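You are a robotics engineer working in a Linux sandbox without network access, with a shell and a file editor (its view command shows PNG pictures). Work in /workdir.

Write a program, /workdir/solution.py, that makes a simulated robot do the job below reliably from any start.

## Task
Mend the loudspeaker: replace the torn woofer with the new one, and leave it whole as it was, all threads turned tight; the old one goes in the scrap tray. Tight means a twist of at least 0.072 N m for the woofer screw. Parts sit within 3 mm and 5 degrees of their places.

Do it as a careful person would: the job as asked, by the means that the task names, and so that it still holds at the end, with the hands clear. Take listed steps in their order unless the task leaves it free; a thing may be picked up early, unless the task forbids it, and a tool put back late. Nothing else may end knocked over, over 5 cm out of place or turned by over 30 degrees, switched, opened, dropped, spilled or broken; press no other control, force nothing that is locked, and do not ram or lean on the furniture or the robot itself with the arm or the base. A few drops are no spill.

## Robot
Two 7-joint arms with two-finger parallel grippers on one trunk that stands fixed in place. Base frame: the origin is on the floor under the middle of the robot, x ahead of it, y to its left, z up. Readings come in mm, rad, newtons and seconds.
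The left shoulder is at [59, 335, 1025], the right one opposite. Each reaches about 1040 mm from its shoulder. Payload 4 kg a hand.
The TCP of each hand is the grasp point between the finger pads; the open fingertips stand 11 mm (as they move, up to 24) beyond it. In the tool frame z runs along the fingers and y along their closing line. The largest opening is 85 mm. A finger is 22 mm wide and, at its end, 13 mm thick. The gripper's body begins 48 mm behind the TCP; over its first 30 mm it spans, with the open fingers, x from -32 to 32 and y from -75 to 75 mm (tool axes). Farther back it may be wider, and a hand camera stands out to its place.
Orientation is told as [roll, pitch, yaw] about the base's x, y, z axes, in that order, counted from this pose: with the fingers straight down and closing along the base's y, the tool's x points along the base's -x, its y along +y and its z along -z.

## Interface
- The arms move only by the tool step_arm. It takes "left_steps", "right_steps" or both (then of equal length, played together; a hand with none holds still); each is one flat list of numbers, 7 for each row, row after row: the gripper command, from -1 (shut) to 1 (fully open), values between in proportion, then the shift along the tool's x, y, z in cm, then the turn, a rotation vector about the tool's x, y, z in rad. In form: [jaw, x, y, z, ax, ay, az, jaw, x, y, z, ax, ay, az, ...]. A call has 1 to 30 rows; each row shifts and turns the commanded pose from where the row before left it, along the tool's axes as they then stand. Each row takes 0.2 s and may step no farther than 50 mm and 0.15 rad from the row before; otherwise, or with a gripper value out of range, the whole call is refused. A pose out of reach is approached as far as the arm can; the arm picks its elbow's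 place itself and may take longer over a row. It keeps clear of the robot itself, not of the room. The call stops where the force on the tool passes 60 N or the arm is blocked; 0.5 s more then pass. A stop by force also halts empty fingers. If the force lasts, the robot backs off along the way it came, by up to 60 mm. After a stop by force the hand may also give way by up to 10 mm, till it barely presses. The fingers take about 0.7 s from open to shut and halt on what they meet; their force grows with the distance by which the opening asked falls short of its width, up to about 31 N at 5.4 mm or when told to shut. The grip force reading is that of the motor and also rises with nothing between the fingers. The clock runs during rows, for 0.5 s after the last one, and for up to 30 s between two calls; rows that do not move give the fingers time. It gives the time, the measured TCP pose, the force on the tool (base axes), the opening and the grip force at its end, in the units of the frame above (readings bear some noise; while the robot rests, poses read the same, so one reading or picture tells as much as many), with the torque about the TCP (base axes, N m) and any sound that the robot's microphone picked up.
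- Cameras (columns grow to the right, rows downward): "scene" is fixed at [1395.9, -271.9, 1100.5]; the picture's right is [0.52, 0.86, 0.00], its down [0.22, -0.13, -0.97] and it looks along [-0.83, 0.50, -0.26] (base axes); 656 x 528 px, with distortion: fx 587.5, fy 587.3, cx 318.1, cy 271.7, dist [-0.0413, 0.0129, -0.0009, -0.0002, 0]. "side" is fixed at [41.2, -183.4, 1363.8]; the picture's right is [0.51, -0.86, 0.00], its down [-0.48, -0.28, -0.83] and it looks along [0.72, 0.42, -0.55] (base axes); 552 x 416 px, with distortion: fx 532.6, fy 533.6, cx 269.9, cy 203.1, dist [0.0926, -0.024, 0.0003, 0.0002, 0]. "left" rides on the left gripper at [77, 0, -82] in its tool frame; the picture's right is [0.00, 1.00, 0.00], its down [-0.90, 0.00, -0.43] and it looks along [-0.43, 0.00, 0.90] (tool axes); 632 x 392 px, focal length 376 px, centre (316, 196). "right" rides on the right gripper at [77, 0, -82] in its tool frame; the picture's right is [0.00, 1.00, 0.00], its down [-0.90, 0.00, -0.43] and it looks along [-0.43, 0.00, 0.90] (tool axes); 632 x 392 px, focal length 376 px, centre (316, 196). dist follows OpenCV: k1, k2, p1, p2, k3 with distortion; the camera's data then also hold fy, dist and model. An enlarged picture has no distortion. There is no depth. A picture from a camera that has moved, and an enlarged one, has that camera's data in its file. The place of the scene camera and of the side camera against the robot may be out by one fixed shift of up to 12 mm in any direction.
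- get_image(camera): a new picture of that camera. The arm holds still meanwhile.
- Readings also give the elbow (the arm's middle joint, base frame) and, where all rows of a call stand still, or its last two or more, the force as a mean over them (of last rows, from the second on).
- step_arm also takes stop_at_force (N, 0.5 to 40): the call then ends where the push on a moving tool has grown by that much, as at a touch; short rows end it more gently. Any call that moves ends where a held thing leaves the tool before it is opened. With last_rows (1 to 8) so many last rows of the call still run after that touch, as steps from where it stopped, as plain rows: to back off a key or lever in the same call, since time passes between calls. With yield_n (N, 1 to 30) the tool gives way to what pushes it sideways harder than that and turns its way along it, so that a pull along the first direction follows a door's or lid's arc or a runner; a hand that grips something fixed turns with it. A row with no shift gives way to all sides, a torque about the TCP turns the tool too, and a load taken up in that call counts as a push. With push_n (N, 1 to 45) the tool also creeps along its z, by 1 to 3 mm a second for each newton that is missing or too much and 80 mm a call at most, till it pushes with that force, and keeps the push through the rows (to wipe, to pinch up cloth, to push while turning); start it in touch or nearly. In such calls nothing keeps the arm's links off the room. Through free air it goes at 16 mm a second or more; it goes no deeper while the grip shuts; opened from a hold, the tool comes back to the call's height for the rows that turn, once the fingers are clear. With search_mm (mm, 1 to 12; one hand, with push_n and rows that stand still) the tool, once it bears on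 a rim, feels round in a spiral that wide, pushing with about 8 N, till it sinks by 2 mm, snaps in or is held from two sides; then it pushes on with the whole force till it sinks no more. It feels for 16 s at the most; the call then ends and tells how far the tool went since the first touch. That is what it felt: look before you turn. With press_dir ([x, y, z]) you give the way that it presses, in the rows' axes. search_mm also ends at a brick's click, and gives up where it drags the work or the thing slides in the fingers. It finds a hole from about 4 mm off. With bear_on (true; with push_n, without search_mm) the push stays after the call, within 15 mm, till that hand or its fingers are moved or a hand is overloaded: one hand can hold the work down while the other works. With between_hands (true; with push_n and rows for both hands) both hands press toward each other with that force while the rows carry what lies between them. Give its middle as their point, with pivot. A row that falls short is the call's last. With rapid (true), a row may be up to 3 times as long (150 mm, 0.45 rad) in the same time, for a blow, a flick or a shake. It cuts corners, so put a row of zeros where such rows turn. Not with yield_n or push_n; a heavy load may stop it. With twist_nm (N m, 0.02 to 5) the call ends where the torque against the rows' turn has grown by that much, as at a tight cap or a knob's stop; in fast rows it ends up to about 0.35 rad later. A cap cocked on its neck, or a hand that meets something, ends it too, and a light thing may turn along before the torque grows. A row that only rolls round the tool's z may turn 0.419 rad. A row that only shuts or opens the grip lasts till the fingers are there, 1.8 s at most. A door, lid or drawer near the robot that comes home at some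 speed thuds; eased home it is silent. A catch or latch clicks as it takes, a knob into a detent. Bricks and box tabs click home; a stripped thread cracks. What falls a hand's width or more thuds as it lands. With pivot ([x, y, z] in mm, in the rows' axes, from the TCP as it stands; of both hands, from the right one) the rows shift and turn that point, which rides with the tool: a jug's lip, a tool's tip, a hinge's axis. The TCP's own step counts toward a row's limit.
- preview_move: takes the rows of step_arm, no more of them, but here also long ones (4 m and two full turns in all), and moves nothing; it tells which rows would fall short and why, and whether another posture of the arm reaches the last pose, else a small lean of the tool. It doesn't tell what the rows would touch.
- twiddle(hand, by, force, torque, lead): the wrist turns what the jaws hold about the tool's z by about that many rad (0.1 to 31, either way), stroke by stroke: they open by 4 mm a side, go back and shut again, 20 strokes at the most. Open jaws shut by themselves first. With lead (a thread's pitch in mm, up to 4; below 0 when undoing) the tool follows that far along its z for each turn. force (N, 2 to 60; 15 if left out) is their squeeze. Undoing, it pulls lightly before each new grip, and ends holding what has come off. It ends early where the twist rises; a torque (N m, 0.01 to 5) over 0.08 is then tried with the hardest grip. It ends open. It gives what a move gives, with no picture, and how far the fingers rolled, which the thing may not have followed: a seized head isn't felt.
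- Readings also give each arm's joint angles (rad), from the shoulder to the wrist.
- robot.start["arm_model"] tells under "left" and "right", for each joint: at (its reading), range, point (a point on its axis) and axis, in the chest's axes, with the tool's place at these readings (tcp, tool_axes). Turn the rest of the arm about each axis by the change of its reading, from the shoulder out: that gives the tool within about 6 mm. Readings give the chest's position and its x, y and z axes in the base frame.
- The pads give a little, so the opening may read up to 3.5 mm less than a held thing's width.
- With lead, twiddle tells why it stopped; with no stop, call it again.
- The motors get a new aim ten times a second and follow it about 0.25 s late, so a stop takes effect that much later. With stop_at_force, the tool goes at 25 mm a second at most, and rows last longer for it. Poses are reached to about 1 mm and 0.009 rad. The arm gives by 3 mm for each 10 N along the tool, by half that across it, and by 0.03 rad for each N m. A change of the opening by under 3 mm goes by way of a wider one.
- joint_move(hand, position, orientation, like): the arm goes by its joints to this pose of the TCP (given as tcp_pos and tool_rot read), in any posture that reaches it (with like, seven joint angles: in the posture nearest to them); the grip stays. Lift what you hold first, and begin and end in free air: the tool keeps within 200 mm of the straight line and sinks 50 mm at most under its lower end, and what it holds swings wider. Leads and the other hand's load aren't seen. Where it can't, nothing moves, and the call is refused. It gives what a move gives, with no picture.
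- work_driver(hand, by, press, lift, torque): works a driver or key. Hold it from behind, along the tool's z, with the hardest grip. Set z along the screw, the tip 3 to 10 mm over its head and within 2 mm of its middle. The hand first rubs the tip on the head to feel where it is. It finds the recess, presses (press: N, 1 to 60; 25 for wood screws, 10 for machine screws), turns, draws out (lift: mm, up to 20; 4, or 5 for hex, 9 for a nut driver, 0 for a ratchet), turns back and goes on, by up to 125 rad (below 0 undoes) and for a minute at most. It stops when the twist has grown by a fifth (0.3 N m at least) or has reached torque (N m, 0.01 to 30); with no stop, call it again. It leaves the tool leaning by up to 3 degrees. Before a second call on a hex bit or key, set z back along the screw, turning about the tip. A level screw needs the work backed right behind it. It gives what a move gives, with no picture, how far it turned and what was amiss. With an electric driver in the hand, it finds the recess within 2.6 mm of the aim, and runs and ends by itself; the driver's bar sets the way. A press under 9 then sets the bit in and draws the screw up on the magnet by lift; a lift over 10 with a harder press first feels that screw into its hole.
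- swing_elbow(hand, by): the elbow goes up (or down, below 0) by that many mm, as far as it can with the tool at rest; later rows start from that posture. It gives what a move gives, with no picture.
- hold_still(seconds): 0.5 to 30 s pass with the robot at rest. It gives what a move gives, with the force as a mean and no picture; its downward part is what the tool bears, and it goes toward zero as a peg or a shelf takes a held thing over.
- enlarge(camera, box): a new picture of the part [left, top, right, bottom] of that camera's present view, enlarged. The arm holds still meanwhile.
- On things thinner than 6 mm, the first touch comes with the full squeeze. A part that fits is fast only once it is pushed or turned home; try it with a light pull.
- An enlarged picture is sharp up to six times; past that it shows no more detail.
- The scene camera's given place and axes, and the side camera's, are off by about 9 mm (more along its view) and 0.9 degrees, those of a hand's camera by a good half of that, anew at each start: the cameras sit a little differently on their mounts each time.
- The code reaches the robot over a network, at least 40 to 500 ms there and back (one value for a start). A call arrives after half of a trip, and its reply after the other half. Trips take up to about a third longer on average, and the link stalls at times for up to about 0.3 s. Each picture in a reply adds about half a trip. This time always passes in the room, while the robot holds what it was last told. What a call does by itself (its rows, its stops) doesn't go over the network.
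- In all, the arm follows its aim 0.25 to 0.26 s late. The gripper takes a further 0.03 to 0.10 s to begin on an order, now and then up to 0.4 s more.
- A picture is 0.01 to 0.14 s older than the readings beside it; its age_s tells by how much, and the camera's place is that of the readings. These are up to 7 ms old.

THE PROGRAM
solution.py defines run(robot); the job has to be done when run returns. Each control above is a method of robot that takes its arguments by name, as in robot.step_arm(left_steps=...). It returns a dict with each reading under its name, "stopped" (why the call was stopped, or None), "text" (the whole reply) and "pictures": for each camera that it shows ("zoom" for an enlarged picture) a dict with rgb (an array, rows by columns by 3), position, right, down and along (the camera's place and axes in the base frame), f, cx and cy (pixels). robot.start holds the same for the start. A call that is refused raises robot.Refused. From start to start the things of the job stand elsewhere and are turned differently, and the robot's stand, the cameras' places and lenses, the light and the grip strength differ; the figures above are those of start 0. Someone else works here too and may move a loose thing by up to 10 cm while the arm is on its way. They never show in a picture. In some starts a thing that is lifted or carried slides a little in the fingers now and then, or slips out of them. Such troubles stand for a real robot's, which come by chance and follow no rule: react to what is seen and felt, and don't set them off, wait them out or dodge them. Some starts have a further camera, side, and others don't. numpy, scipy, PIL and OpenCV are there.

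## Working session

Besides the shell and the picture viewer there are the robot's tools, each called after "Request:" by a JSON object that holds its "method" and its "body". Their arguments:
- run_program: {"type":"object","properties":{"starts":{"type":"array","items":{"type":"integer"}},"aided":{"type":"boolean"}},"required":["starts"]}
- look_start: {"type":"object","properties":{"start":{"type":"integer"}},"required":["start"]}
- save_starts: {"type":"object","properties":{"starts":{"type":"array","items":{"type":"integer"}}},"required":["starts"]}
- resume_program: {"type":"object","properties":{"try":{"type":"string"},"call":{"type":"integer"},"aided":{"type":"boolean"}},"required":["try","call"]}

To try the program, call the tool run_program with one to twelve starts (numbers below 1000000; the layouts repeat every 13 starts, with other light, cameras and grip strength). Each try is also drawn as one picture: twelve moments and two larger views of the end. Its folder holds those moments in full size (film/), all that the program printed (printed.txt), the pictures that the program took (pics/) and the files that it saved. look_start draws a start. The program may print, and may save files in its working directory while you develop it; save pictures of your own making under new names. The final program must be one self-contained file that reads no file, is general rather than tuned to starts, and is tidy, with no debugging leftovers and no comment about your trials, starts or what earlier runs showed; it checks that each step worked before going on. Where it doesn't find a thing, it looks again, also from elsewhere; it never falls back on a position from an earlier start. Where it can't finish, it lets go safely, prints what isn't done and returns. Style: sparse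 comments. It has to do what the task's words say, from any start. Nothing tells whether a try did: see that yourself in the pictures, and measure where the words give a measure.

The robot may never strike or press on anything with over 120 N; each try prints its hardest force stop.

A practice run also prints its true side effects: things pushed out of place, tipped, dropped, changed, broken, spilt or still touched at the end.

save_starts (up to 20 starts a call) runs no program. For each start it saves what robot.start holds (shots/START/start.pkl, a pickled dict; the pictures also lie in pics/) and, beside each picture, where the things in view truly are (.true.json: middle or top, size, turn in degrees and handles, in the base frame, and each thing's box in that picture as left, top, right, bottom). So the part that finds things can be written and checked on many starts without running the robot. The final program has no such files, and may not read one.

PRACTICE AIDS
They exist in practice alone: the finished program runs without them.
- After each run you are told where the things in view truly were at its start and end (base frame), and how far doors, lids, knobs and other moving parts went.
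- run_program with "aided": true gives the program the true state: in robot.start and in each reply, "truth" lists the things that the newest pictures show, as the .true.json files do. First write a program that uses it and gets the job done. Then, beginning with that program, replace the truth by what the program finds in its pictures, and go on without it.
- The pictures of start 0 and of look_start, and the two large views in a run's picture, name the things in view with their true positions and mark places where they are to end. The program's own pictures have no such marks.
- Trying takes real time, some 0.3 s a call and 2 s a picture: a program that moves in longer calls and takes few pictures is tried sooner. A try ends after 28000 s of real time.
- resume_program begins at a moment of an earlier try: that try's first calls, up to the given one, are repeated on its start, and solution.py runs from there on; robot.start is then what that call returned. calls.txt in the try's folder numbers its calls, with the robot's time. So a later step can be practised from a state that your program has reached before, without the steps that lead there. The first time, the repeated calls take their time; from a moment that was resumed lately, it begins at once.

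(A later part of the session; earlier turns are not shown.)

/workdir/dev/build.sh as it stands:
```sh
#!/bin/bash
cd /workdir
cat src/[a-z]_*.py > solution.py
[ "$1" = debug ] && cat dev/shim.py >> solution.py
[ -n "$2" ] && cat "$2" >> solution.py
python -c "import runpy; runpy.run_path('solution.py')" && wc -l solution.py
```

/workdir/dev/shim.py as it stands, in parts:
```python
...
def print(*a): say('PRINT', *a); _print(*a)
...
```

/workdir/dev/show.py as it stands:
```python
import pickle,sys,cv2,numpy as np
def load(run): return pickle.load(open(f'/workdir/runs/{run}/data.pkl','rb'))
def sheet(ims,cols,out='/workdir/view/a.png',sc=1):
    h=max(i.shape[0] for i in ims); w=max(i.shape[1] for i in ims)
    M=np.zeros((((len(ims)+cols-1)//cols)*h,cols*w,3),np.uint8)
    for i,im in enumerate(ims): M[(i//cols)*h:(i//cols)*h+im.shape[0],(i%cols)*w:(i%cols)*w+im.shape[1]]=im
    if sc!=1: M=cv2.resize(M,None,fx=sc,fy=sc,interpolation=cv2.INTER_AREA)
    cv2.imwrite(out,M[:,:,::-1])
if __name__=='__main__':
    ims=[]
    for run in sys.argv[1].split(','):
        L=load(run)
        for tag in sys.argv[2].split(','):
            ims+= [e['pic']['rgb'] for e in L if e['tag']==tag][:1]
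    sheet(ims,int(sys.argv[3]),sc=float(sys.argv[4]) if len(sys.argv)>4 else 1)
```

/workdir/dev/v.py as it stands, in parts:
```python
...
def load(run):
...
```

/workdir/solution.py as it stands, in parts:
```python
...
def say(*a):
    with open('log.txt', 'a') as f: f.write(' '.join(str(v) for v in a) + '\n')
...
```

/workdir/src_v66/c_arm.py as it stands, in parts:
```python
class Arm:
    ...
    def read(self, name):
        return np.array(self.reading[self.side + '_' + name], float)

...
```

```bash
cd /workdir; cat src/a_geo.py src/b_vis.py
```

```text
"""Replace the loudspeaker's torn woofer, using the left hand and its camera; the right hand flips the driver's bar."""
from contextlib import suppress
from typing import NamedTuple

import cv2
import numpy as np
from scipy.optimize import least_squares
from scipy.spatial.transform import Rotation

X, Y, UP = np.eye(3)
ZERO = np.zeros(3)
FLIP = np.diag([-1.0, 1.0, -1.0])
SHOULDER = np.array([60.0, 335.0, 1025.0])
DEG = np.pi / 180
QUARTER_TURN = np.arange(0, 90, 6) * DEG
CAMERA_AT = np.array([76.9, 0.0, -81.6])
CAMERA_AXES = np.array([[0, 1, 0], [-0.90259, 0, -0.43051], [-0.43051, 0, 0.90259]]).T
FINGERTIPS, FINGER_CORNER = np.array([0.0, 0.0, 22.0]), np.array([-11.0, 0.0, 22.0])
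WRIST, REACH = np.array([0.0, 0.0, -309.0]), 726
HAND_BALLS = np.array([[0, 42, -55, 20], [0, -42, -55, 20], [0, 0, -90, 45], [0, 0, -150, 46], [0, 0, -215, 48],
                       [70, 0, -95, 24], [50, 0, -150, 36]])

# Sizes of the parts in mm. The cabinet's own frame lies on its upper face, in the middle of the woofer.
CABINET_HEIGHT, WOOFER_HEIGHT, BLOCK_HEIGHT, TRAY_HEIGHT, TRAY_FLOOR, HOLE_DEPTH = 130, 51, 70, 30, 4, 64
DRIVER_LENGTH, DRIVER_GRIP, BAR_HEIGHT, SCREW_LENGTH, SCREW_GRIP, PITCH = 220.25, 197, 102, 16, 13.5, 0.8
FLANGE, TIGHT_HEAD, LOOSE_HEAD, LYING_HEIGHT = 1, 5, 10, 47
PROOF_TWIST = 0.13
CORNERS = [(-39, 39), (39, -39), (39, 39), (-39, -39)]
PARKING = {(-39, 39): (-55, 136), (39, 39): (55, 136), (39, -39): (55, 86), (-39, -39): (-55, 86)}


class Trouble(Exception):
    pass


class Slipped(Trouble):
    pass


def rot(vector):
    return Rotation.from_rotvec(vector).as_matrix()


def rotvec(R):
    return Rotation.from_matrix(R).as_rotvec()


def heading(angle):
    return np.array([np.cos(angle), np.sin(angle), 0.0])


def bearing(vector):
    return np.arctan2(vector[1], vector[0])


def level(point, z):
    return np.array([point[0], point[1], z], float)


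def apart(a, b):
    return np.hypot(a[0] - b[0], a[1] - b[1])


def wrap(angle, period=2 * np.pi):
    return (angle + period / 2) % period - period / 2


def radial(point, shoulder=SHOULDER):
    return bearing(point - shoulder)


def attitude(yaw, lean=0.0, toward=None):
    """Fingers down and turned by yaw, then swung by lean toward a heading (the yaw itself if none)."""
    swing = np.cross(heading(yaw if toward is None else toward), UP)
    return rot(lean * swing) @ rot(yaw * UP) @ FLIP


def best_of(places, enough=0.0):
    return max((place for place in places if place and place.support >= enough), key=lambda p: p.support, default=None)


def around(step, count):
    """No offset first, then rings of offsets."""
    rings = [step * ring * heading(k * np.pi / (2 * ring) + k % 2 * np.pi * (ring == 2))
             for ring in (1, 2) for k in range(4 * ring)]
    return ([ZERO] + rings)[:count]


class Place:
    """Where a level thing stands: a point of it and its turn about the vertical."""

    def __init__(self, origin, yaw, support=0.0):
        self.origin, self.yaw, self.support = np.array(origin, float), yaw, support
        self.R = rot(yaw * UP)

    def at(self, x=0.0, y=0.0, z=0.0):
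        return self.origin + self.R @ [x, y, z]

    def local(self, point):
        return self.R.T @ (point - self.origin)


# An outline has one row for each edge point: its place, the direction across the edge, the direction
# along it, and the mix of red, green and blue that rises across it (none where any change will do).
LIGHT = np.array([1.0, 1.0, 1.0]) / 3
WARM = np.array([1.0, 0.0, -1.0])
BROWN = np.array([0.7, 0.0, -1.4])
RED = np.array([1.0, -1.0, 0.0])
ANY = ZERO


def line(a, b, across, rise, step, inset=0.0):
    length = np.linalg.norm(np.subtract(b, a))
    along, count = np.subtract(b, a) / length, max(2, round((length - 2 * inset) / step))
    spaced = inset + (np.arange(count) + 0.5) / count * (length - 2 * inset)
    return np.array([[*(a + s * along), *across / np.linalg.norm(across), *along, *rise] for s in spaced])


def polygon(corners, rise, step, inset=0.0, normal=UP):
    """Sides of a polygon that runs anticlockwise about normal; rise grows outward."""
    sides = zip(np.array(corners, float), np.roll(corners, -1, 0))
    return np.vstack([line(a, b, np.cross(b - a, normal), rise, step, inset) for a, b in sides])


def rectangle(width, depth, rise, step, inset=0.0, middle=(0, 0, 0)):
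    corners = np.array([[1, 1, 0], [-1, 1, 0], [-1, -1, 0], [1, -1, 0]]) * [width / 2, depth / 2, 0]
    return polygon(corners + middle, rise, step, inset)


def circle(radius, rise, count, middle=(0, 0, 0)):
    turns = np.arange(count) * 2 * np.pi / count
    return np.array([[*(middle + radius * heading(a)), *heading(a), *heading(a + np.pi / 2), *rise] for a in turns])


def plus(reach, half, rise, z=0.0):
    arm = np.array([[reach, -half, z], [reach, half, z], [half, half, z]])
    return polygon(np.vstack([arm @ rot(k * np.pi / 2 * UP).T for k in range(4)]), rise, 0.7, 0.6)


def lying_woofer():
    """The woofer on its side, with its plug toward +x, as it shows from above."""
    edges = [circle(29, WARM, 48, (0, 0, -51))[15:34]]
    edges[0][:, 3:6] = -UP
    for side in (Y, -Y):
        edges += [line(30 * side - 48 * UP, 30 * side - 32 * UP, side, WARM, 2),
                  line(49 * side - 42 * X - 2 * UP, 49 * side + 42 * X - 2 * UP, side, WARM, 7),
                  line(34 * side - 49 * X - 4 * UP, 46 * side - 49 * X - 4 * UP, -UP, WARM, 2),
                  line(16 * side + 49 * X, 44 * side + 49 * X, UP, WARM, 4)]
    edges = np.vstack(edges)
    edges[:, :9] = (edges[:, :9].reshape(-1, 3) @ rot(68 * DEG * Y).T).reshape(-1, 9)
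    return edges


CROSS = plus(5, 1.12, -Y)
PANEL = polygon([[21.1, -13, 126], [21.1, 13, 126], [21.1, 13, 190], [21.1, -13, 190]], X, 1, 1.5, X)
DRIVER = np.vstack([PANEL, plus(5, 1.12, -Y, DRIVER_LENGTH)])
BLOCK_HOLE = circle(5.5, LIGHT, 24)
SCREW_HEAD = circle(2.85, LIGHT, 32)
SCREW = np.vstack([circle(2.8, LIGHT, 24, SCREW_LENGTH * UP), circle(3.55, -LIGHT, 24, SCREW_LENGTH * UP),
                   circle(2.35, ANY, 36, 0.9 * UP)[np.arange(-6, 7)],
                   *(line(2.43 * side + 1.5 * UP, 2.43 * side + 6.5 * UP, side, ANY, 0.6) for side in (Y, -Y))])
CONE = circle(34.15, WARM, 72)
WOOFER = np.vstack([CONE, rectangle(97.8, 97.8, X + WARM / 2, 3, 9)])
LYING_WOOFER = lying_woofer()
BOX = np.vstack([circle(33.3, LIGHT, 60, (0, 102, 1.5)), rectangle(150, 230, BROWN, 6, 3, (0, 40, 0))])
CABINET = np.vstack([BOX, rectangle(100, 100, LIGHT, 5, 8, (0, 0, 0.5))])
OPEN_CABINET = np.vstack([BOX] + [circle(4, -WARM, 16, (x, y, -3)) for x, y in CORNERS])
TRAY = rectangle(170, 170, -RED, 6, 15)


class Mount(NamedTuple):
    """How the left hand's camera sits."""
    seat: np.ndarray = CAMERA_AT  # its told place, in the tool's axes
    bias: np.ndarray = ZERO  # what the arm's readings add to its told places
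    shift: np.ndarray = ZERO  # its true place and turn from the told ones, in its own axes
    turn: np.ndarray = ZERO


class View:
    """A picture of the left hand's camera."""

    def __init__(self, picture, mount):
        axes = Rotation.from_matrix(np.array([picture[k] for k in ('right', 'down', 'along')]).T).as_matrix()
        told = picture['position'] + mount.bias
        self.eye, self.axes = told + axes @ mount.shift, axes @ rot(mount.turn)
        self.tool_axes = axes @ CAMERA_AXES.T
        self.tcp = told - self.tool_axes @ mount.seat
        self.f = picture['f']
        self.centre = np.array([picture['cx'], picture['cy']]) - 0.5
        self.rgb = cv2.GaussianBlur(np.float32(picture['rgb']), (0, 0), 0.8)

    def pixel(self, points):
        v = (points - self.eye) @ self.axes
        return self.centre + self.f * v[..., :2] / np.maximum(v[..., 2:], 1.0)

    def in_hand(self, origin, R):
        return self.tool_axes.T @ (origin - self.tcp), self.tool_axes.T @ R

    def in_room(self, origin, R):
        return self.tcp + self.tool_axes @ origin, self.tool_axes @ R

    def sample(self, pixels):
        pixels = np.float32(np.clip(pixels, -9, 9999))
        return cv2.remap(self.rgb, pixels[..., 0], pixels[..., 1], cv2.INTER_LINEAR, borderValue=(np.nan,) * 3)

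    def from_above(self, middle, reach, grain):
        """The level plane through middle as a map: rows run along y, columns along x."""
        steps = np.arange(-round(reach / grain), round(reach / grain) + 1) * grain
        points = middle + steps[None, :, None] * X + steps[:, None, None] * Y
        return self.sample(self.pixel(points)), points

    def edges(self, points, along, across, rise, reach):
        """For each point, the strongest edge within reach (mm): its pixel, its normal and its contrast."""
        at = self.pixel(points)
        tangent = self.pixel(points + 0.1 * along) - at
        normal = tangent[:, ::-1] * [1, -1] / np.linalg.norm(tangent, axis=1, keepdims=True)
        scale = np.sum((self.pixel(points + 0.1 * across) - at) * normal, 1) * 10
        normal *= np.sign(scale)[:, None]
        half = int(np.clip(2 * reach * np.median(abs(scale)), 4, 120)) + 3
        steps = np.arange(-half, half + 1) / 2
        rgb = self.sample(at[:, None] + steps[None, :, None] * normal[:, None])
        seen = ~np.isnan(rgb).any((1, 2))
        rgb = np.nan_to_num(rgb)
        change = rgb[:, 4:] - rgb[:, :-4]
        slope = np.where(rise.any(1)[:, None], np.einsum('nmc,nc->nm', change, rise), abs(change).max(2))
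        rows, best = np.arange(len(at)), slope[:, 1:-1].argmax(1) + 1
        a, b, c = (slope[rows, best + k] for k in (-1, 0, 1))
        offset = steps[best + 2] + np.clip((a - c) / np.minimum(a - 2 * b + c, -1e-6), -1, 1) / 4
        contrast = b / (rgb[rows, best + 2].mean(1) + 15) * (seen & (b >= a) & (b >= c))
        return at + offset[:, None] * normal, normal, contrast, abs(scale)

    def fit(self, outline, pose, guess, reaches, stiffness=0.0):
        """Adjust the numbers that pose() takes till the outline lies on edges; also gives the share that does."""
        guess = np.array(guess, float)
        numbers = guess
        for reach in reaches:
            origin, R = pose(numbers)
            found, normal, contrast, scale = self.edges(
                origin + outline[:, :3] @ R.T, outline[:, 6:9] @ R.T, outline[:, 3:6] @ R.T, outline[:, 9:], reach)
            weight = np.clip(contrast / 0.08 - 0.5, 0, 1)
            slack = max(0.4, reach * np.median(scale) / 4)

            def misses(numbers):
                origin, R = pose(numbers)
                return np.sum((self.pixel(origin + outline[:, :3] @ R.T) - found) * normal, 1)

            numbers = least_squares(lambda n: np.append(weight * misses(n), (stiffness + 1e-3) * (n - guess)),
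                                    numbers, loss='cauchy', f_scale=slack, x_scale='jac', max_nfev=15).x
        return numbers, np.mean((weight > 0.5) * (abs(misses(numbers)) < np.maximum(0.8, 0.4 * scale)))

    def settle(self, outline, place, reaches=(3, 1.5, 1)):
        """Shift a level outline onto the edges, and turn it too unless it is round."""
        turns = float(np.ptp(np.linalg.norm(outline[:, :2], axis=1)) > 0.1)

        def pose(n):
            return place.origin + level(n, 0), rot((place.yaw + turns * n[2]) * UP)

        numbers, support = self.fit(outline, pose, ZERO, reaches)
        return Place(pose(numbers)[0], place.yaw + turns * numbers[2], support)

    def settle_free(self, outline, origin, R, reaches, stiffness):
        """As settle, for a thing that may also be tilted, higher or lower."""
        middle = outline[:, :3].mean(0)

        def pose(n):
            turned = R @ rot(n[3:] / 100)
            return origin + R @ (middle + n[:3]) - turned @ middle, turned

        numbers, support = self.fit(outline, pose, np.zeros(6), reaches, stiffness)
        return *pose(numbers), support

    def search(self, outline, middle, reach, yaws, grain):
        """The place within reach of middle, at its height, where the outline fits best."""
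        size = int(np.abs(outline[:, :3]).max() * 1.5 / grain) + 2
        rgb, points = self.from_above(middle, reach + size * grain, grain)
        rgb = cv2.GaussianBlur(rgb, (0, 0), 1.0)
        rises, kind = np.unique(outline[:, 9:], axis=0, return_inverse=True)
        fields = []
        for rise in rises:
            slope = np.dstack(np.gradient(rgb @ rise)[::-1])
            slope /= np.linalg.norm(slope, axis=2, keepdims=True) + 0.04 * (rgb.mean(2, keepdims=True) + 15)
            fields.append(np.float32(np.nan_to_num(slope)))
        best = []
        for yaw in yaws:
            R = rot(yaw * UP)
            rays = middle + outline[:, :3] @ R.T - self.eye
            flat = self.eye - middle + rays * (middle - self.eye)[2] / rays[:, 2:]
            cells = np.clip(np.int32(np.round(flat[:, :2] / grain)) + size, 0, 2 * size)
            score = 0
            for k, field in enumerate(fields):
                stencil, mine = np.zeros((2 * size + 1, 2 * size + 1, 2), np.float32), kind.ravel() == k
                np.add.at(stencil, (cells[mine, 1], cells[mine, 0]), (outline[mine, 3:6] @ R.T)[:, :2])
                score = score + cv2.matchTemplate(field, stencil, cv2.TM_CCORR)
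            _, top, _, (column, row) = cv2.minMaxLoc(score)
            best.append((top, yaw, points[row + size, column + size]))
        _, yaw, origin = max(best, key=lambda b: b[0])
        return self.settle(outline, Place(origin, yaw), (2 * grain, grain, min(grain, 1.0)))
```

```bash
cd /workdir; cat dev/lg.sh; ls runs/066_start231 runs/066_start231/film | head -40; for r in 049_start143 064_start230 066_start231; do echo == $r; grep -n "left the tool\|slipped" runs/$r/log.txt | cut -c1-420 | tail -4; done
```

```text
#!/bin/bash
# lg.sh run from to : compact log between call numbers
awk -v a=$2 -v b=$3 '/^  [0-9]+ /{n=$1} n>=a && n<=b' /workdir/runs/$1/log.txt | sed -E 's/  +/ /g; s/\[ /[/g; s/ \]/]/g; s/stop_at_force/saf/; s/\x27//g; s/ screws \[\(/ S (/' | cut -c1-${4:-190}
runs/066_start231:
calls.txt
data.pkl
film
film.png
log.txt
pics
printed.txt
solution.py

runs/066_start231/film:
00_0s.png
01_24s.png
02_68s.png
03_96s.png
04_128s.png
05_169s.png
06_245s.png
07_306s.png
08_383s.png
09_477s.png
10_663s.png
11_760s.png
== 049_start143
308:  193 349 fit_new_woofer/seat_woofer/carry l 15  [577.6 128.6 978.1] F [ 0.5  0.7 -0.7] Tz -0.03 w 0.0 j 1.51 0.02 !! ['heard: thud', 'stopped in row 12 (left hand): the held thing left the tool; the commanded pose is now the measured one']
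615:  355 658 dock_driver l 30  [ 480.2  152.8 1105.5] F [-0.8  0.3  0.5] Tz -0.02 w 0.0 j 0.99 0.35 !! ['heard: thud', 'stopped in row 25 (left hand): the held thing left the tool; the commanded pose is now the measured one']
== 064_start230
625:  391 704 dock_driver l 30  [ 368.6   85.6 1079.7] F [-0.3 -1.2 -0.6] Tz -0.04 w 0.0 j 1.25 -0.53 !! ['heard: thud, thud, thud, thud', 'stopped in row 30 (left hand): the held thing left the tool; the commanded pose is now the measured one']
== 066_start231
597:  377 721 dock_driver l 30  [ 432.6   26.3 1102.1] F [0.1 0.3 0.3] Tz 0.01 w 0.0 j 0.89 0.27 !! ['heard: thud', 'stopped in row 25 (left hand): the held thing left the tool; the commanded pose is now the measured one']
```

```bash
cd /workdir; cat dev/shim.py; cat dev/z8.py
```

```text
# ---------------------------------------------------------------- debug shim
import sys, pickle, time, traceback
np.set_printoptions(suppress=True, precision=2, linewidth=220)
_T = {}; _S = []; _N = [0, 0.0]; _JOB = []
def say(*a):
    with open('log.txt', 'a') as f: f.write(' '.join(str(v) for v in a) + '\n')
def _stack():
    f = sys._getframe(1); names = []
    while f:
        n = f.f_code.co_name
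        if hasattr(Job, n) and not n.startswith('_') and n not in ('mend', 'picture', 'enlarged', 'travel', 'find_bearings', 'drive_screws', 'undo_screws', 'take_out_screws', 'put_in_screws', 'tighten_screws', 'put_back_driver'): names.append(n)
        f = f.f_back
    return '/'.join(names[::-1])
def _learn(rep):
    sc = [t for t in rep.get('truth') or [] if t['name'] == 'woofer screw']
    if 'truth' in rep: _S[:] = sc
    for t in rep.get('truth') or []:
        o = _T.get(t['name']); j = _JOB[0] if _JOB else None
        if o and 'centre' in t and t['name'] in ('spare loudspeaker', 'tool block', 'scrap tray', 'cross screwdriver', 'leaflet', 'screw stand', 'new woofer', 'torn woofer', 'electric cross screwdriver') and 'centre' in o:
            d = np.array(t['centre']) - o['centre']; held = j and j.hand.holding and j.hand.holding in t['name'] and t['name'] != 'cross screwdriver'
            if (np.linalg.norm(d) > 1.5 or abs(t['tilt'] - o['tilt']) > 2) and not held and 'woofer' + 'x' not in t['name']: say('#MOVED', t['name'], t['centre'], d, t['yaw'], 'tilt', t['tilt'], 'since', o['n'])
        _T[t['name']] = dict(t, n=_N[0])
_DROP = {}; _PATH = [0.0]
def _inject(s, name, kw):
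    """practice only: open the fingers by themselves after a set path with a thing in the hand"""
    j = _JOB[0] if _JOB else None
    if not j or name != 'step_arm' or 'left_steps' not in kw: return kw
    what = j.hand.holding
    if not what or not _DROP.get(what) or len(kw) > 1: return kw
    rows = np.reshape(kw['left_steps'], (-1, 7)).copy(); path = np.cumsum(10 * np.linalg.norm(rows[:, 1:4], axis=1))
    if path[-1] < _DROP[what][0]:
        _DROP[what][0] -= path[-1]; return kw
    k = int(np.argmax(path >= _DROP[what].pop(0)))
    rows = rows[:k + 2]; rows[k:, 0] = (s.last['left_width'] + 14) / 42.5 - 1
    rows = np.vstack([rows[:25], [[rows[-1, 0], 0, 0, 0, 0, 0, 0]], [[-1, 0, 0, 0, 0, 0, 0]] * 4])
    if k > 23: rows[23:26, 0] = (s.last['left_width'] + 14) / 42.5 - 1
    say('#DROP', what, 'row', k)
    return dict(left_steps=[float(v) for v in rows.ravel()])
class Spy:
    def __init__(s, robot): s.r = robot; s.start = robot.start; s.Refused = robot.Refused; s.last = robot.start; _learn(robot.start)
    def __getattr__(s, name):
        def call(**kw):
            kw = _inject(s, name, kw)
            rep = getattr(s.r, name)(**kw); _N[0] += 1; _learn(rep); tag = _stack()
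            if 'left_tcp_pos' in rep:
                s.last = rep; _N[1] = rep['clock']; side = 'right' if 'right_steps' in kw else kw.get('hand', 'left')
                m = [l[:150] for l in rep['text'].split('\n') if l and not l.startswith(('left_', 'right_', 'chest', 'clock', 'truth')) and 'allow a turn' not in l]
                m = ['TOUCH' if 'changed by as much' in l else 'TWIST ' + l[:18] if 'torque grew' in l else l for l in m]
                o = {k: v for k, v in kw.items() if not k.endswith('_steps') and k != 'press_dir'}
                say(' ', _N[0], '%.0f' % rep['clock'], tag, side[0], len(kw.get(side + '_steps', [])) // 7, o or '', np.array(rep[side + '_tcp_pos']), 'F', np.array(rep[side + '_force']), 'Tz', rep[side + '_torque'][2], 'w', rep[side + '_width'], 'j %.2f %.2f' % tuple(rep[side + '_joint angles'][3::3]), '!! ' + str(m) if m else '')
            else:
                j = _JOB[0]; pic = list(rep['pictures'].values())[0]; pic = dict(pic, rgb=cv2.imencode('.png', pic['rgb'])[1])
                with open('data.pkl', 'ab') as f:
                    pickle.dump(dict(n=_N[0], tag=tag, kind=name, pic=pic, truth=rep.get('truth'), mount=tuple(j.mount), table=j.table, cabinet=j.cabinet and (j.cabinet.origin, j.cabinet.yaw), read={k: v for k, v in s.last.items() if k.startswith(('left_', 'right_'))}), f)
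                say(' ', _N[0], name, tag)
            return rep
        return call
def _wrap(cls, name, after):
    inner = getattr(cls, name)
    def outer(s, *a, **k):
        r = inner(s, *a, **k)
        try: after(s, r, *a, **k)
        except Exception as e: say('shim', name, repr(e))
        return r
    setattr(cls, name, outer)
def _name(o): return next((k for k, v in globals().items() if v is o), '?')
def _cab(j, r, *a, **k):
    t = _T.get('spare loudspeaker')
    if not t: return say('# cabinet', j.cabinet.origin, '%.2f' % (j.cabinet.yaw / DEG), 'sup %.2f' % j.cabinet.support)
    t = _T['spare loudspeaker']; c = Place(level(t['centre'], 870), t['yaw'] * DEG).at(0, -40)
    say('# cabinet', j.cabinet.origin, '%.2f' % (j.cabinet.yaw / DEG), 'sup %.2f' % j.cabinet.support, 'err', j.cabinet.origin - c, t['yaw'], 'screws', [((j.cabinet.R.T @ (s['centre'] - j.cabinet.origin)).round(1).tolist(), s['tilt']) for s in _S])
def _drv(j, r, view):
    t = _T.get('electric cross screwdriver shaft'); tip = view.in_room(j.tip, j.driver_axes)[0]
    say('# driver', j.tip, j.driver_axes[:, 2], 'err', tip - t['pivot'] if t and t['n'] == _N[0] else None)
def _wfr(j, r, view, held):
    o, R = view.in_room(*r)
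    if not _T: return say('# woofer', r[0], 'moved', r[0] - held[0], 'tilt', R[:2, 2] / DEG)
    t = min((_T[n] for n in ('new woofer', 'torn woofer') if n in _T), key=lambda t: np.linalg.norm(t['centre'] - o))
    say('# woofer', r[0], 'moved', r[0] - held[0], 'tilt', R[:2, 2] / DEG, 'err', o - t['centre'] - 18 * UP, t['tilt'], 'yaw %.1f' % (np.arctan2(R[1, 0], R[0, 0]) / DEG), t['yaw'])
def _press(a, r, *x, **k):
    j = _JOB[0]; tip = a.at(j.tip); c = j.cabinet; q = c.R.T @ (tip - c.origin); q[:2] -= 39 * np.sign(q[:2]); say('#    tip', q)
def _put(a, r, point, target, *x, **k): say('#    put miss', a.at(point) - target)
_wrap(Job, 'measure_driver', _drv); _wrap(Arm, 'press', _press); _wrap(Job, 'find_cabinet', _cab); _wrap(Job, 'measure_woofer', _wfr); _wrap(Arm, 'put', _put)
_wrap(Job, 'calibrate', lambda j, r: say('# mount', j.mount.seat, j.mount.bias, j.mount.shift, j.mount.turn * 1e3, 'table %.2f' % j.table))
_wrap(Job, 'feed', lambda j, r, point, goal, *a: say('# feed', r, j.hand.at(point) - goal))
_wrap(View, 'search', lambda v, r, o, *a: say('# search', _name(o), r.origin, '%.1f' % (r.yaw / DEG), 'sup %.2f' % r.support))
_wrap(View, 'settle', lambda v, r, o, *a: say('#    settle', _name(o), r.origin, '%.1f' % (r.yaw / DEG), 'sup %.2f' % r.support) if sys._getframe(2).f_code.co_name != 'search' else None)
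_wrap(View, 'settle_free', lambda v, r, o, *a: say('#    free', _name(o), r[0], 'sup %.2f' % r[2]) if o is not SCREW else None)
def _head(j, r, head, *a):
    r = r[0] if r else None
    t = min(_S, key=lambda t: np.linalg.norm(t['centre'] - head)) if _S else None
    say('# head', None if r is None else (r - head)[:2], 'true', t and (t['centre'] - head + 8 * UP, t['tilt'], t['yaw']))
_wrap(Job, 'see_heads', _head)
def _lean(j, r, grip):
    t = min(_S, key=lambda t: np.linalg.norm(t['centre'] - grip)) if _S else None
    say('# lean', r / DEG, 'true', t and (t['centre'] - grip + 5.5 * UP, t['tilt']))
_wrap(Job, 'screw_lean', _lean)
_wrap(Job, '__init__', lambda j, r, *a: _JOB.insert(0, j))
_run = run
_print = print
def print(*a): say('PRINT', *a); _print(*a)
def run(robot):
    try: _run(Spy(robot))
    except Exception: say(traceback.format_exc()); raise
import re,glob,numpy as np
n=0
for f in sorted(glob.glob('/workdir/runs/0[3-6]*/log.txt')):
    t=open(f).read()
    if '#DROP' in t or '#PLAN' in t or 'PRINT' not in t or '# driver' not in t: continue
    n+=1; ph=0; prev=None; ev=[]; last=''; since=[]
    for l in t.split('\n'):
        m=re.match(r'  (\d+) (\d+) (\S+) [lr] (\d+)',l)
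        if m:
            if m[3].endswith('take_driver') and m[4]=='5' and ' w 4' in l and prev is not None: ph+=1; prev=None
            since.append(m[3].split('/')[-1]+m[4]); last=m[1]
            if 'left the tool' in l: ev.append('OUT@%s %s'%(m[1],m[3].split('/')[-1]))
        if l.startswith('# driver'):
            v=np.array(re.findall(r'-?\d+\.?\d*',l)[:3],float)
            if prev is not None and abs(np.linalg.norm(v)-np.linalg.norm(prev))>1.2: ev.append('slide%d@%s %.1f %s'%(ph,last,np.linalg.norm(v)-np.linalg.norm(prev),since[-3:]))
            prev=v; since=[]
        if l.startswith('# woofer'):
            v=np.array(re.findall(r'-?\d+\.?\d*',l)[3:6],float)
            if np.linalg.norm(v)>2: ev.append('wslide %.1f'%np.linalg.norm(v))
    if ev: print(f.split('/')[-2],'; '.join(ev).replace("'",''))
print(n)
```

```bash
cd /workdir; dev/lg.sh 066_start231 372 384 230; echo; dev/lg.sh 064_start230 388 393 230; echo;  dev/lg.sh 049_start143 352 357 230; cat runs/066_start231/printed.txt | tail -12 | cut -c1-300; sed -n 375,379p runs/066_start231/calls.txt | cut -c1-400
```

```text
 372 703 tighten/seat_bit l 7 {push_n: 3} [607.4 -60.1 1075.5] F [-0.3 -0.2 1.5] Tz 0.03 w 42.0 j 0.96 2.31 
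# tip [-0.45 0.85 7.2]
 373 706 tighten l 8 {push_n: 12} [607.6 -60.5 1074.4] F [-1.8 1.4 7.6] Tz 0.07 w 42.0 j 0.96 2.30 
# tip [-0.32 0.43 6.1]
 374 711 tighten l 30 {push_n: 10, twist_nm: 0.13} [608.1 -59.5 1069.9] F [0. 0.1 -0.4] Tz 0.01 w 42.0 j 1.01 2.38 !! [TWIST stopped in row 22 ]
# tip [0.5 0.04 1.6]
 375 713 tighten l 10 {push_n: 4, twist_nm: 0.13} [608.1 -59.1 1069.9] F [0.1 0.3 -0.5] Tz 0.2 w 42.0 j 1.04 2.47 !! [TWIST stopped in row 4 (]
# tip [0.31 0.05 1.6]
 376 715 tighten/draw_bit l 7 [608.4 -59.7 1100.6] F [0.2 -0.4 -3.8] Tz -0.03 w 42.0 j 0.93 2.46 
 377 721 dock_driver l 30 [432.6 26.3 1102.1] F [0.1 0.3 0.3] Tz 0.01 w 0.0 j 0.89 0.27 !! [heard: thud, stopped in row 25 (left hand): the held thing left the tool; the commanded pose is now the measured one]
 378 724 take_driver l 10 [379.7 177.3 993.2] F [0.3 0.4 0.3] Tz -0.04 w 70.6 j 1.51 -0.14 
 379 get_image take_driver
# free DRIVER [341.29 157.87 725.88] sup 0.08
 380 726 take_driver l 4 [378.3 178.3 993.] F [0.2 -0.3 -0.4] Tz 0.0 w 70.6 j 1.52 -0.13 
 381 get_image take_driver
# free DRIVER [446.51 110.49 762.98] sup 0.08
 382 733 take_driver/find_driver/scan l 25 [404.3 191.4 1176.6] F [-0.4 0.1 0.6] Tz 0.03 w 70.6 j 1.06 2.53 
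 383 get_image take_driver/find_driver/scan
 384 736 take_driver/find_driver/scan l 7 [385. 36.2 1180.1] F [-0.4 -0.3 0.4] Tz 0.01 w 70.6 j 0.85 2.44 

 388 692 tighten l 30 {push_n: 10, twist_nm: 0.13} [593.2 150.6 1072.6] F [0.3 0.3 -0.3] Tz 0.06 w 41.9 j 1.39 2.38 !! [TWIST stopped in row 26 ]
# tip [1.4 0.43 1.41]
 389 694 tighten l 10 {push_n: 4, twist_nm: 0.13} [593.2 150.7 1072.5] F [0.3 -0.8 -1.6] Tz 0.17 w 41.9 j 1.40 2.48 !! [TWIST stopped in row 5 (]
# tip [1.05 0.44 1.31]
 390 696 tighten/draw_bit l 7 [593.5 150.5 1101.5] F [0.1 0.5 -2.8] Tz 0.01 w 41.9 j 1.31 2.46 
 391 704 dock_driver l 30 [368.6 85.6 1079.7] F [-0.3 -1.2 -0.6] Tz -0.04 w 0.0 j 1.25 -0.53 !! [heard: thud, thud, thud, thud, stopped in row 30 (left hand): the held thing left the tool; the commanded pose is now the measured on
 392 706 take_driver l 7 [344. 204. 994.5] F [-1.1 -0.4 -0.1] Tz -0.02 w 70.2 j 1.68 -0.26 
 393 get_image take_driver
# free DRIVER [349.07 208.69 747.64] sup 0.00

 352 649 tighten l 30 {push_n: 10, twist_nm: 0.13} [630. 102.9 1071.6] F [0.3 -0.2 -1.] Tz 0.03 w 42.1 j 1.22 2.37 !! [TWIST stopped in row 24 ]
# tip [1.19 0.29 1.7]
 353 651 tighten l 10 {push_n: 4, twist_nm: 0.13} [629.1 102.8 1071.5] F [0. -0.7 -2.4] Tz 0.16 w 42.1 j 1.25 2.46 !! [TWIST stopped in row 4 (]
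# tip [0.96 0.32 1.6]
 354 653 tighten/draw_bit l 7 [629.5 102.6 1101.2] F [0.3 -0.4 -3.3] Tz 0.0 w 42.1 j 1.15 2.45 
 355 658 dock_driver l 30 [480.2 152.8 1105.5] F [-0.8 0.3 0.5] Tz -0.02 w 0.0 j 0.99 0.35 !! [heard: thud, stopped in row 25 (left hand): the held thing left the tool; the commanded pose is now the measured one]
 356 664 find_cabinet l 22 [642.5 177.8 1029.5] F [-0.7 -0.7 0.5] Tz 0.01 w 0.0 j 1.14 2.31 
 357 get_image find_cabinet
# settle CABINET [666.52 143.69 869.95] 1.7 sup 0.76
# cabinet [666.52 143.69 869.95] 1.67 sup 0.76
stopped: the electric driver is nowhere to be seen. Not done: put back driver
375 712.6 s step_arm
376 714.9 s step_arm
377 720.7 s step_arm
378 724.1 s step_arm
379 724.5 s get_image
```

View /workdir/runs/066_start231/film.png

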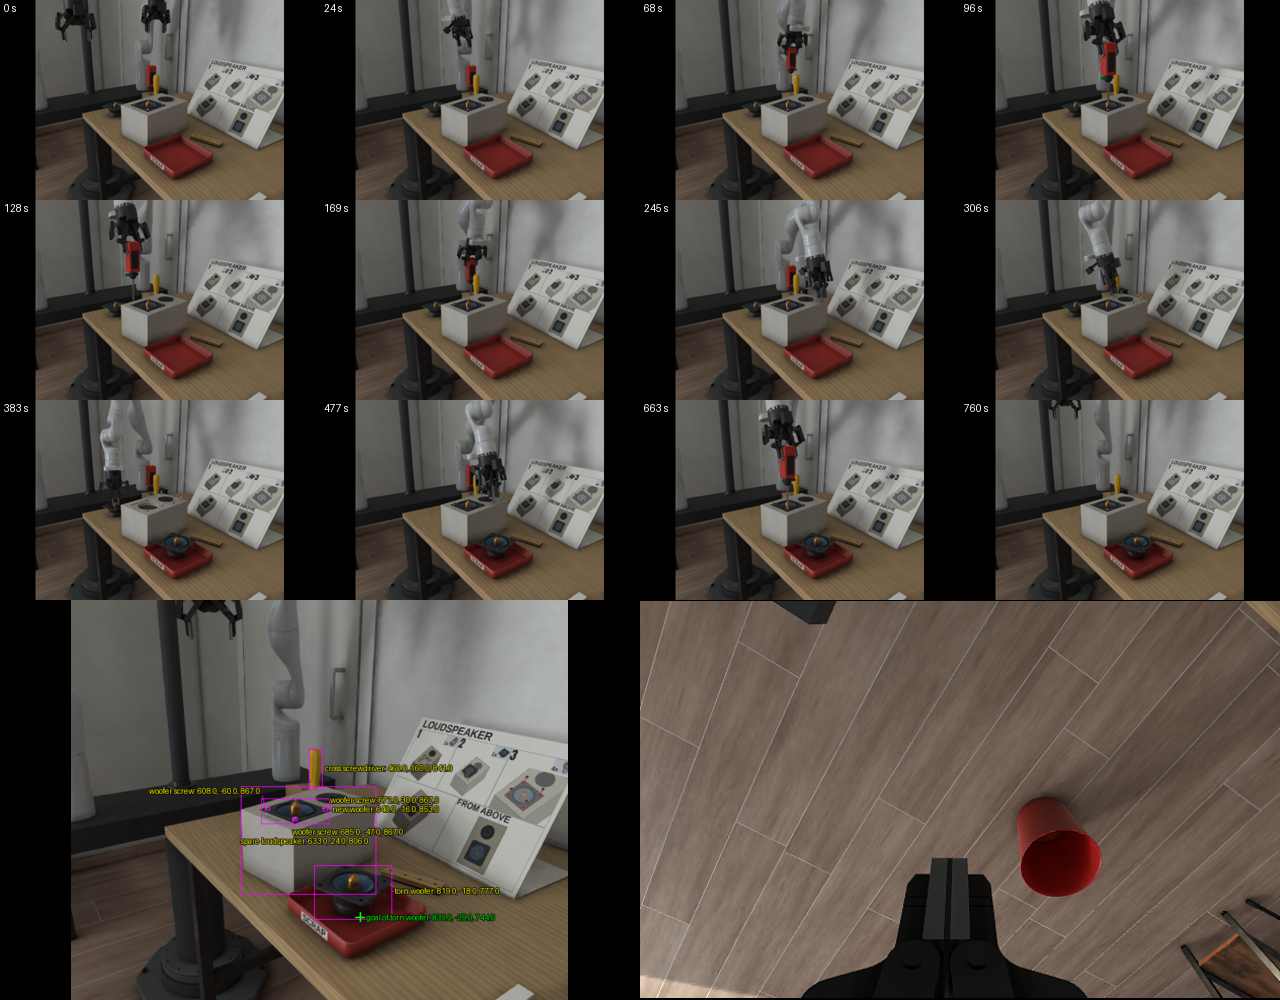

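```bash
cd /workdir; ls runs/066_start231/pics | tail -14; cat dev/v.py | head -50
```

```text
430_left.json
430_left.png
433_left.json
433_left.png
435_left.json
435_left.png
437_left.json
437_left.png
439_left.json
439_left.png
441_left.json
441_left.png
443_left.json
443_left.png
import sys,pickle,glob,time; sys.path.insert(0,'/workdir/dev')
from show import load,sheet
for f in sorted(glob.glob('/workdir/src/[a-c]_*.py')): exec(open(f).read())
np.set_printoptions(suppress=True,precision=2,linewidth=200)
R16=['016_start%d'%i for i in (13,14,15,16,17,18,19,20,21,22,24)]
def tr(e,name):
    for t in e['truth'] or []:
        if t['name']==name: return t
def toolpose(e,side='left'):
    r=e['read']; return np.array(r[side+'_tcp_pos']),Rotation.from_euler('xyz',r[side+'_tool_rot']).as_matrix()@FLIP
def tags(L,*t): return [e for e in L if e['tag'] in t]
def flat(v,place,reach,grain):
    s=np.arange(-round(reach/grain),round(reach/grain)+1)*grain
    P=place.origin+s[None,:,None]*place.R[:,0]+s[::-1,None,None]*place.R[:,1]
    return np.uint8(np.nan_to_num(v.sample(v.pixel(P))))
def draw(v,outline,origin,R,col=(0,255,0),im=None,k=1):
    if im is None: im=cv2.resize(np.array(v.picture['rgb']),None,fx=k,fy=k,interpolation=cv2.INTER_CUBIC)
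    for p in v.pixel(origin+outline[:,:3]@R.T):
        q=(p+0.5)*k-0.5
        if abs(q).max()<5000: cv2.circle(im,(int(round(q[0]*8)),int(round(q[1]*8))),6,col,-1,cv2.LINE_AA,3)
    return im
MT=pickle.load(open('/workdir/dev/mounts.pkl','rb'))
def vw(run,e):
    m=e['mount'] if 'mount' in e else np.r_[MT[run][:6],0,0,0] if run in MT else np.zeros(9)
    v=View(e['pic'],Mount(*m) if len(m)==4 else Mount(CAMERA_AT,m[6:],m[:3],m[3:6])); v.picture=e['pic']; return v
def tplace(e,name,z):
    t=tr(e,name); return Place(level(t.get('centre',t.get('top')),z),t['yaw']*DEG)
def grid(im,reach,grain,step):
    im=im.copy(); n=round(reach/grain)
    for s in np.arange(-(reach//step)*step,reach+1e-6,step):
        k=int(round(s/grain))+n
        im[k,::6]=(0,255,0); im[::6,k]=(0,255,0)
    return im
def dpose(e):
    s=tr(e,'electric cross screwdriver shaft'); d=tr(e,'electric cross screwdriver')
    if not s or not d: return None
    tip=np.array(s['pivot']); z=np.array(d['centre'])-tip; z/=np.linalg.norm(z); x=heading(d['yaw']*DEG); x-=z*(x@z); x/=np.linalg.norm(x)
    return tip,np.array([x,np.cross(z,x),z]).T
def moved(o,d): o=o.copy(); o[:,:3]+=d; return o

def load(run):
    out=[]
    with open(f'/workdir/runs/{run}/data.pkl','rb') as f:
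        while True:
            try: e=pickle.load(f)
            except EOFError: break
            if isinstance(e,list): return e
            e['pic']['rgb']=cv2.imdecode(e['pic']['rgb'],1); out.append(e)
    return out
```

```bash
cd /workdir; python - <<'E'
exec(open('dev/v.py').read())
from PIL import Image
ims=[]
for run,n0 in (('066_start231',377),('049_start143',355)):
    L=[e for e in load(run) if e['n']>n0 and e['kind']=='get_image']
    print(run,[(e['n'],e['tag']) for e in L])
    ims+= [e['pic']['rgb'] for e in L[2:8]] if run.startswith('066') else [e['pic']['rgb'] for e in L[3:6]]
W=np.vstack([np.hstack([cv2.resize(i,(480,298)) for i in ims[k:k+3]]) for k in range(0,9,3)])
Image.fromarray(W).save('view/drvfall.png')
E
```

```text
066_start231 [(379, 'take_driver'), (381, 'take_driver'), (383, 'take_driver/find_driver/scan'), (385, 'take_driver/find_driver/scan'), (387, 'take_driver/find_driver/scan'), (389, 'take_driver/find_driver/scan'), (391, 'take_driver/find_driver/scan'), (393, 'take_driver/find_driver/scan'), (395, 'take_driver/find_driver/scan')]
049_start143 [(357, 'find_cabinet'), (359, 'take_driver'), (361, 'take_driver'), (363, 'take_driver/find_driver/scan'), (365, 'take_driver/find_driver/scan'), (367, 'take_driver/find_driver/scan'), (369, 'take_driver/find_driver/scan'), (371, 'take_driver/find_driver/scan'), (373, 'take_driver/find_driver/scan'), (375, 'take_driver/find_driver/scan')]
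```

View /workdir/view/drvfall.png

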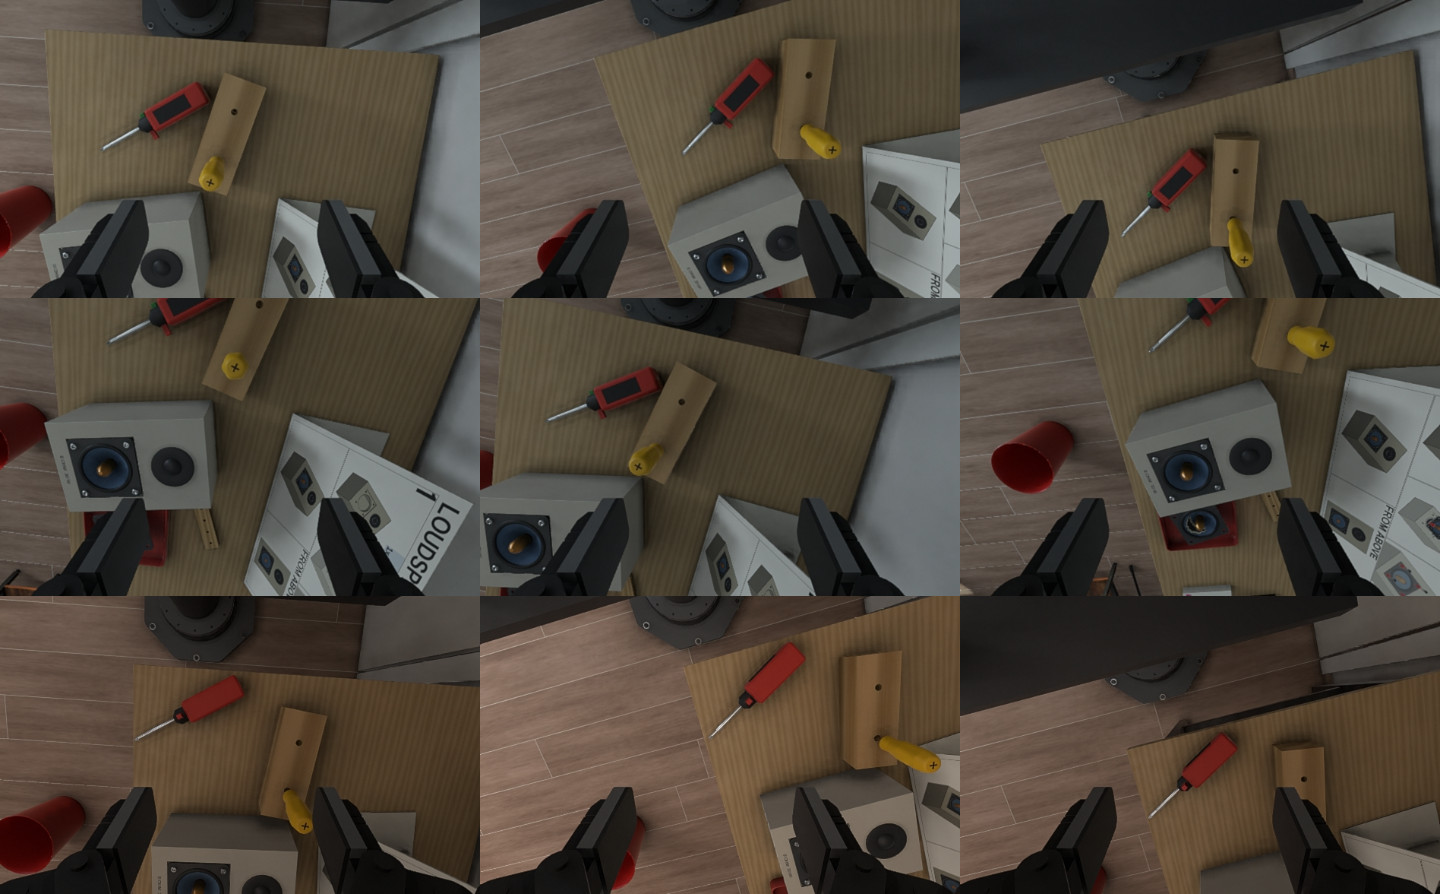

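```bash
cd /workdir; dev/build.sh; awk 'length>120' solution.py | wc -l; grep -c "shim\|say(" solution.py
```

```text
1294 solution.py
0
0
```

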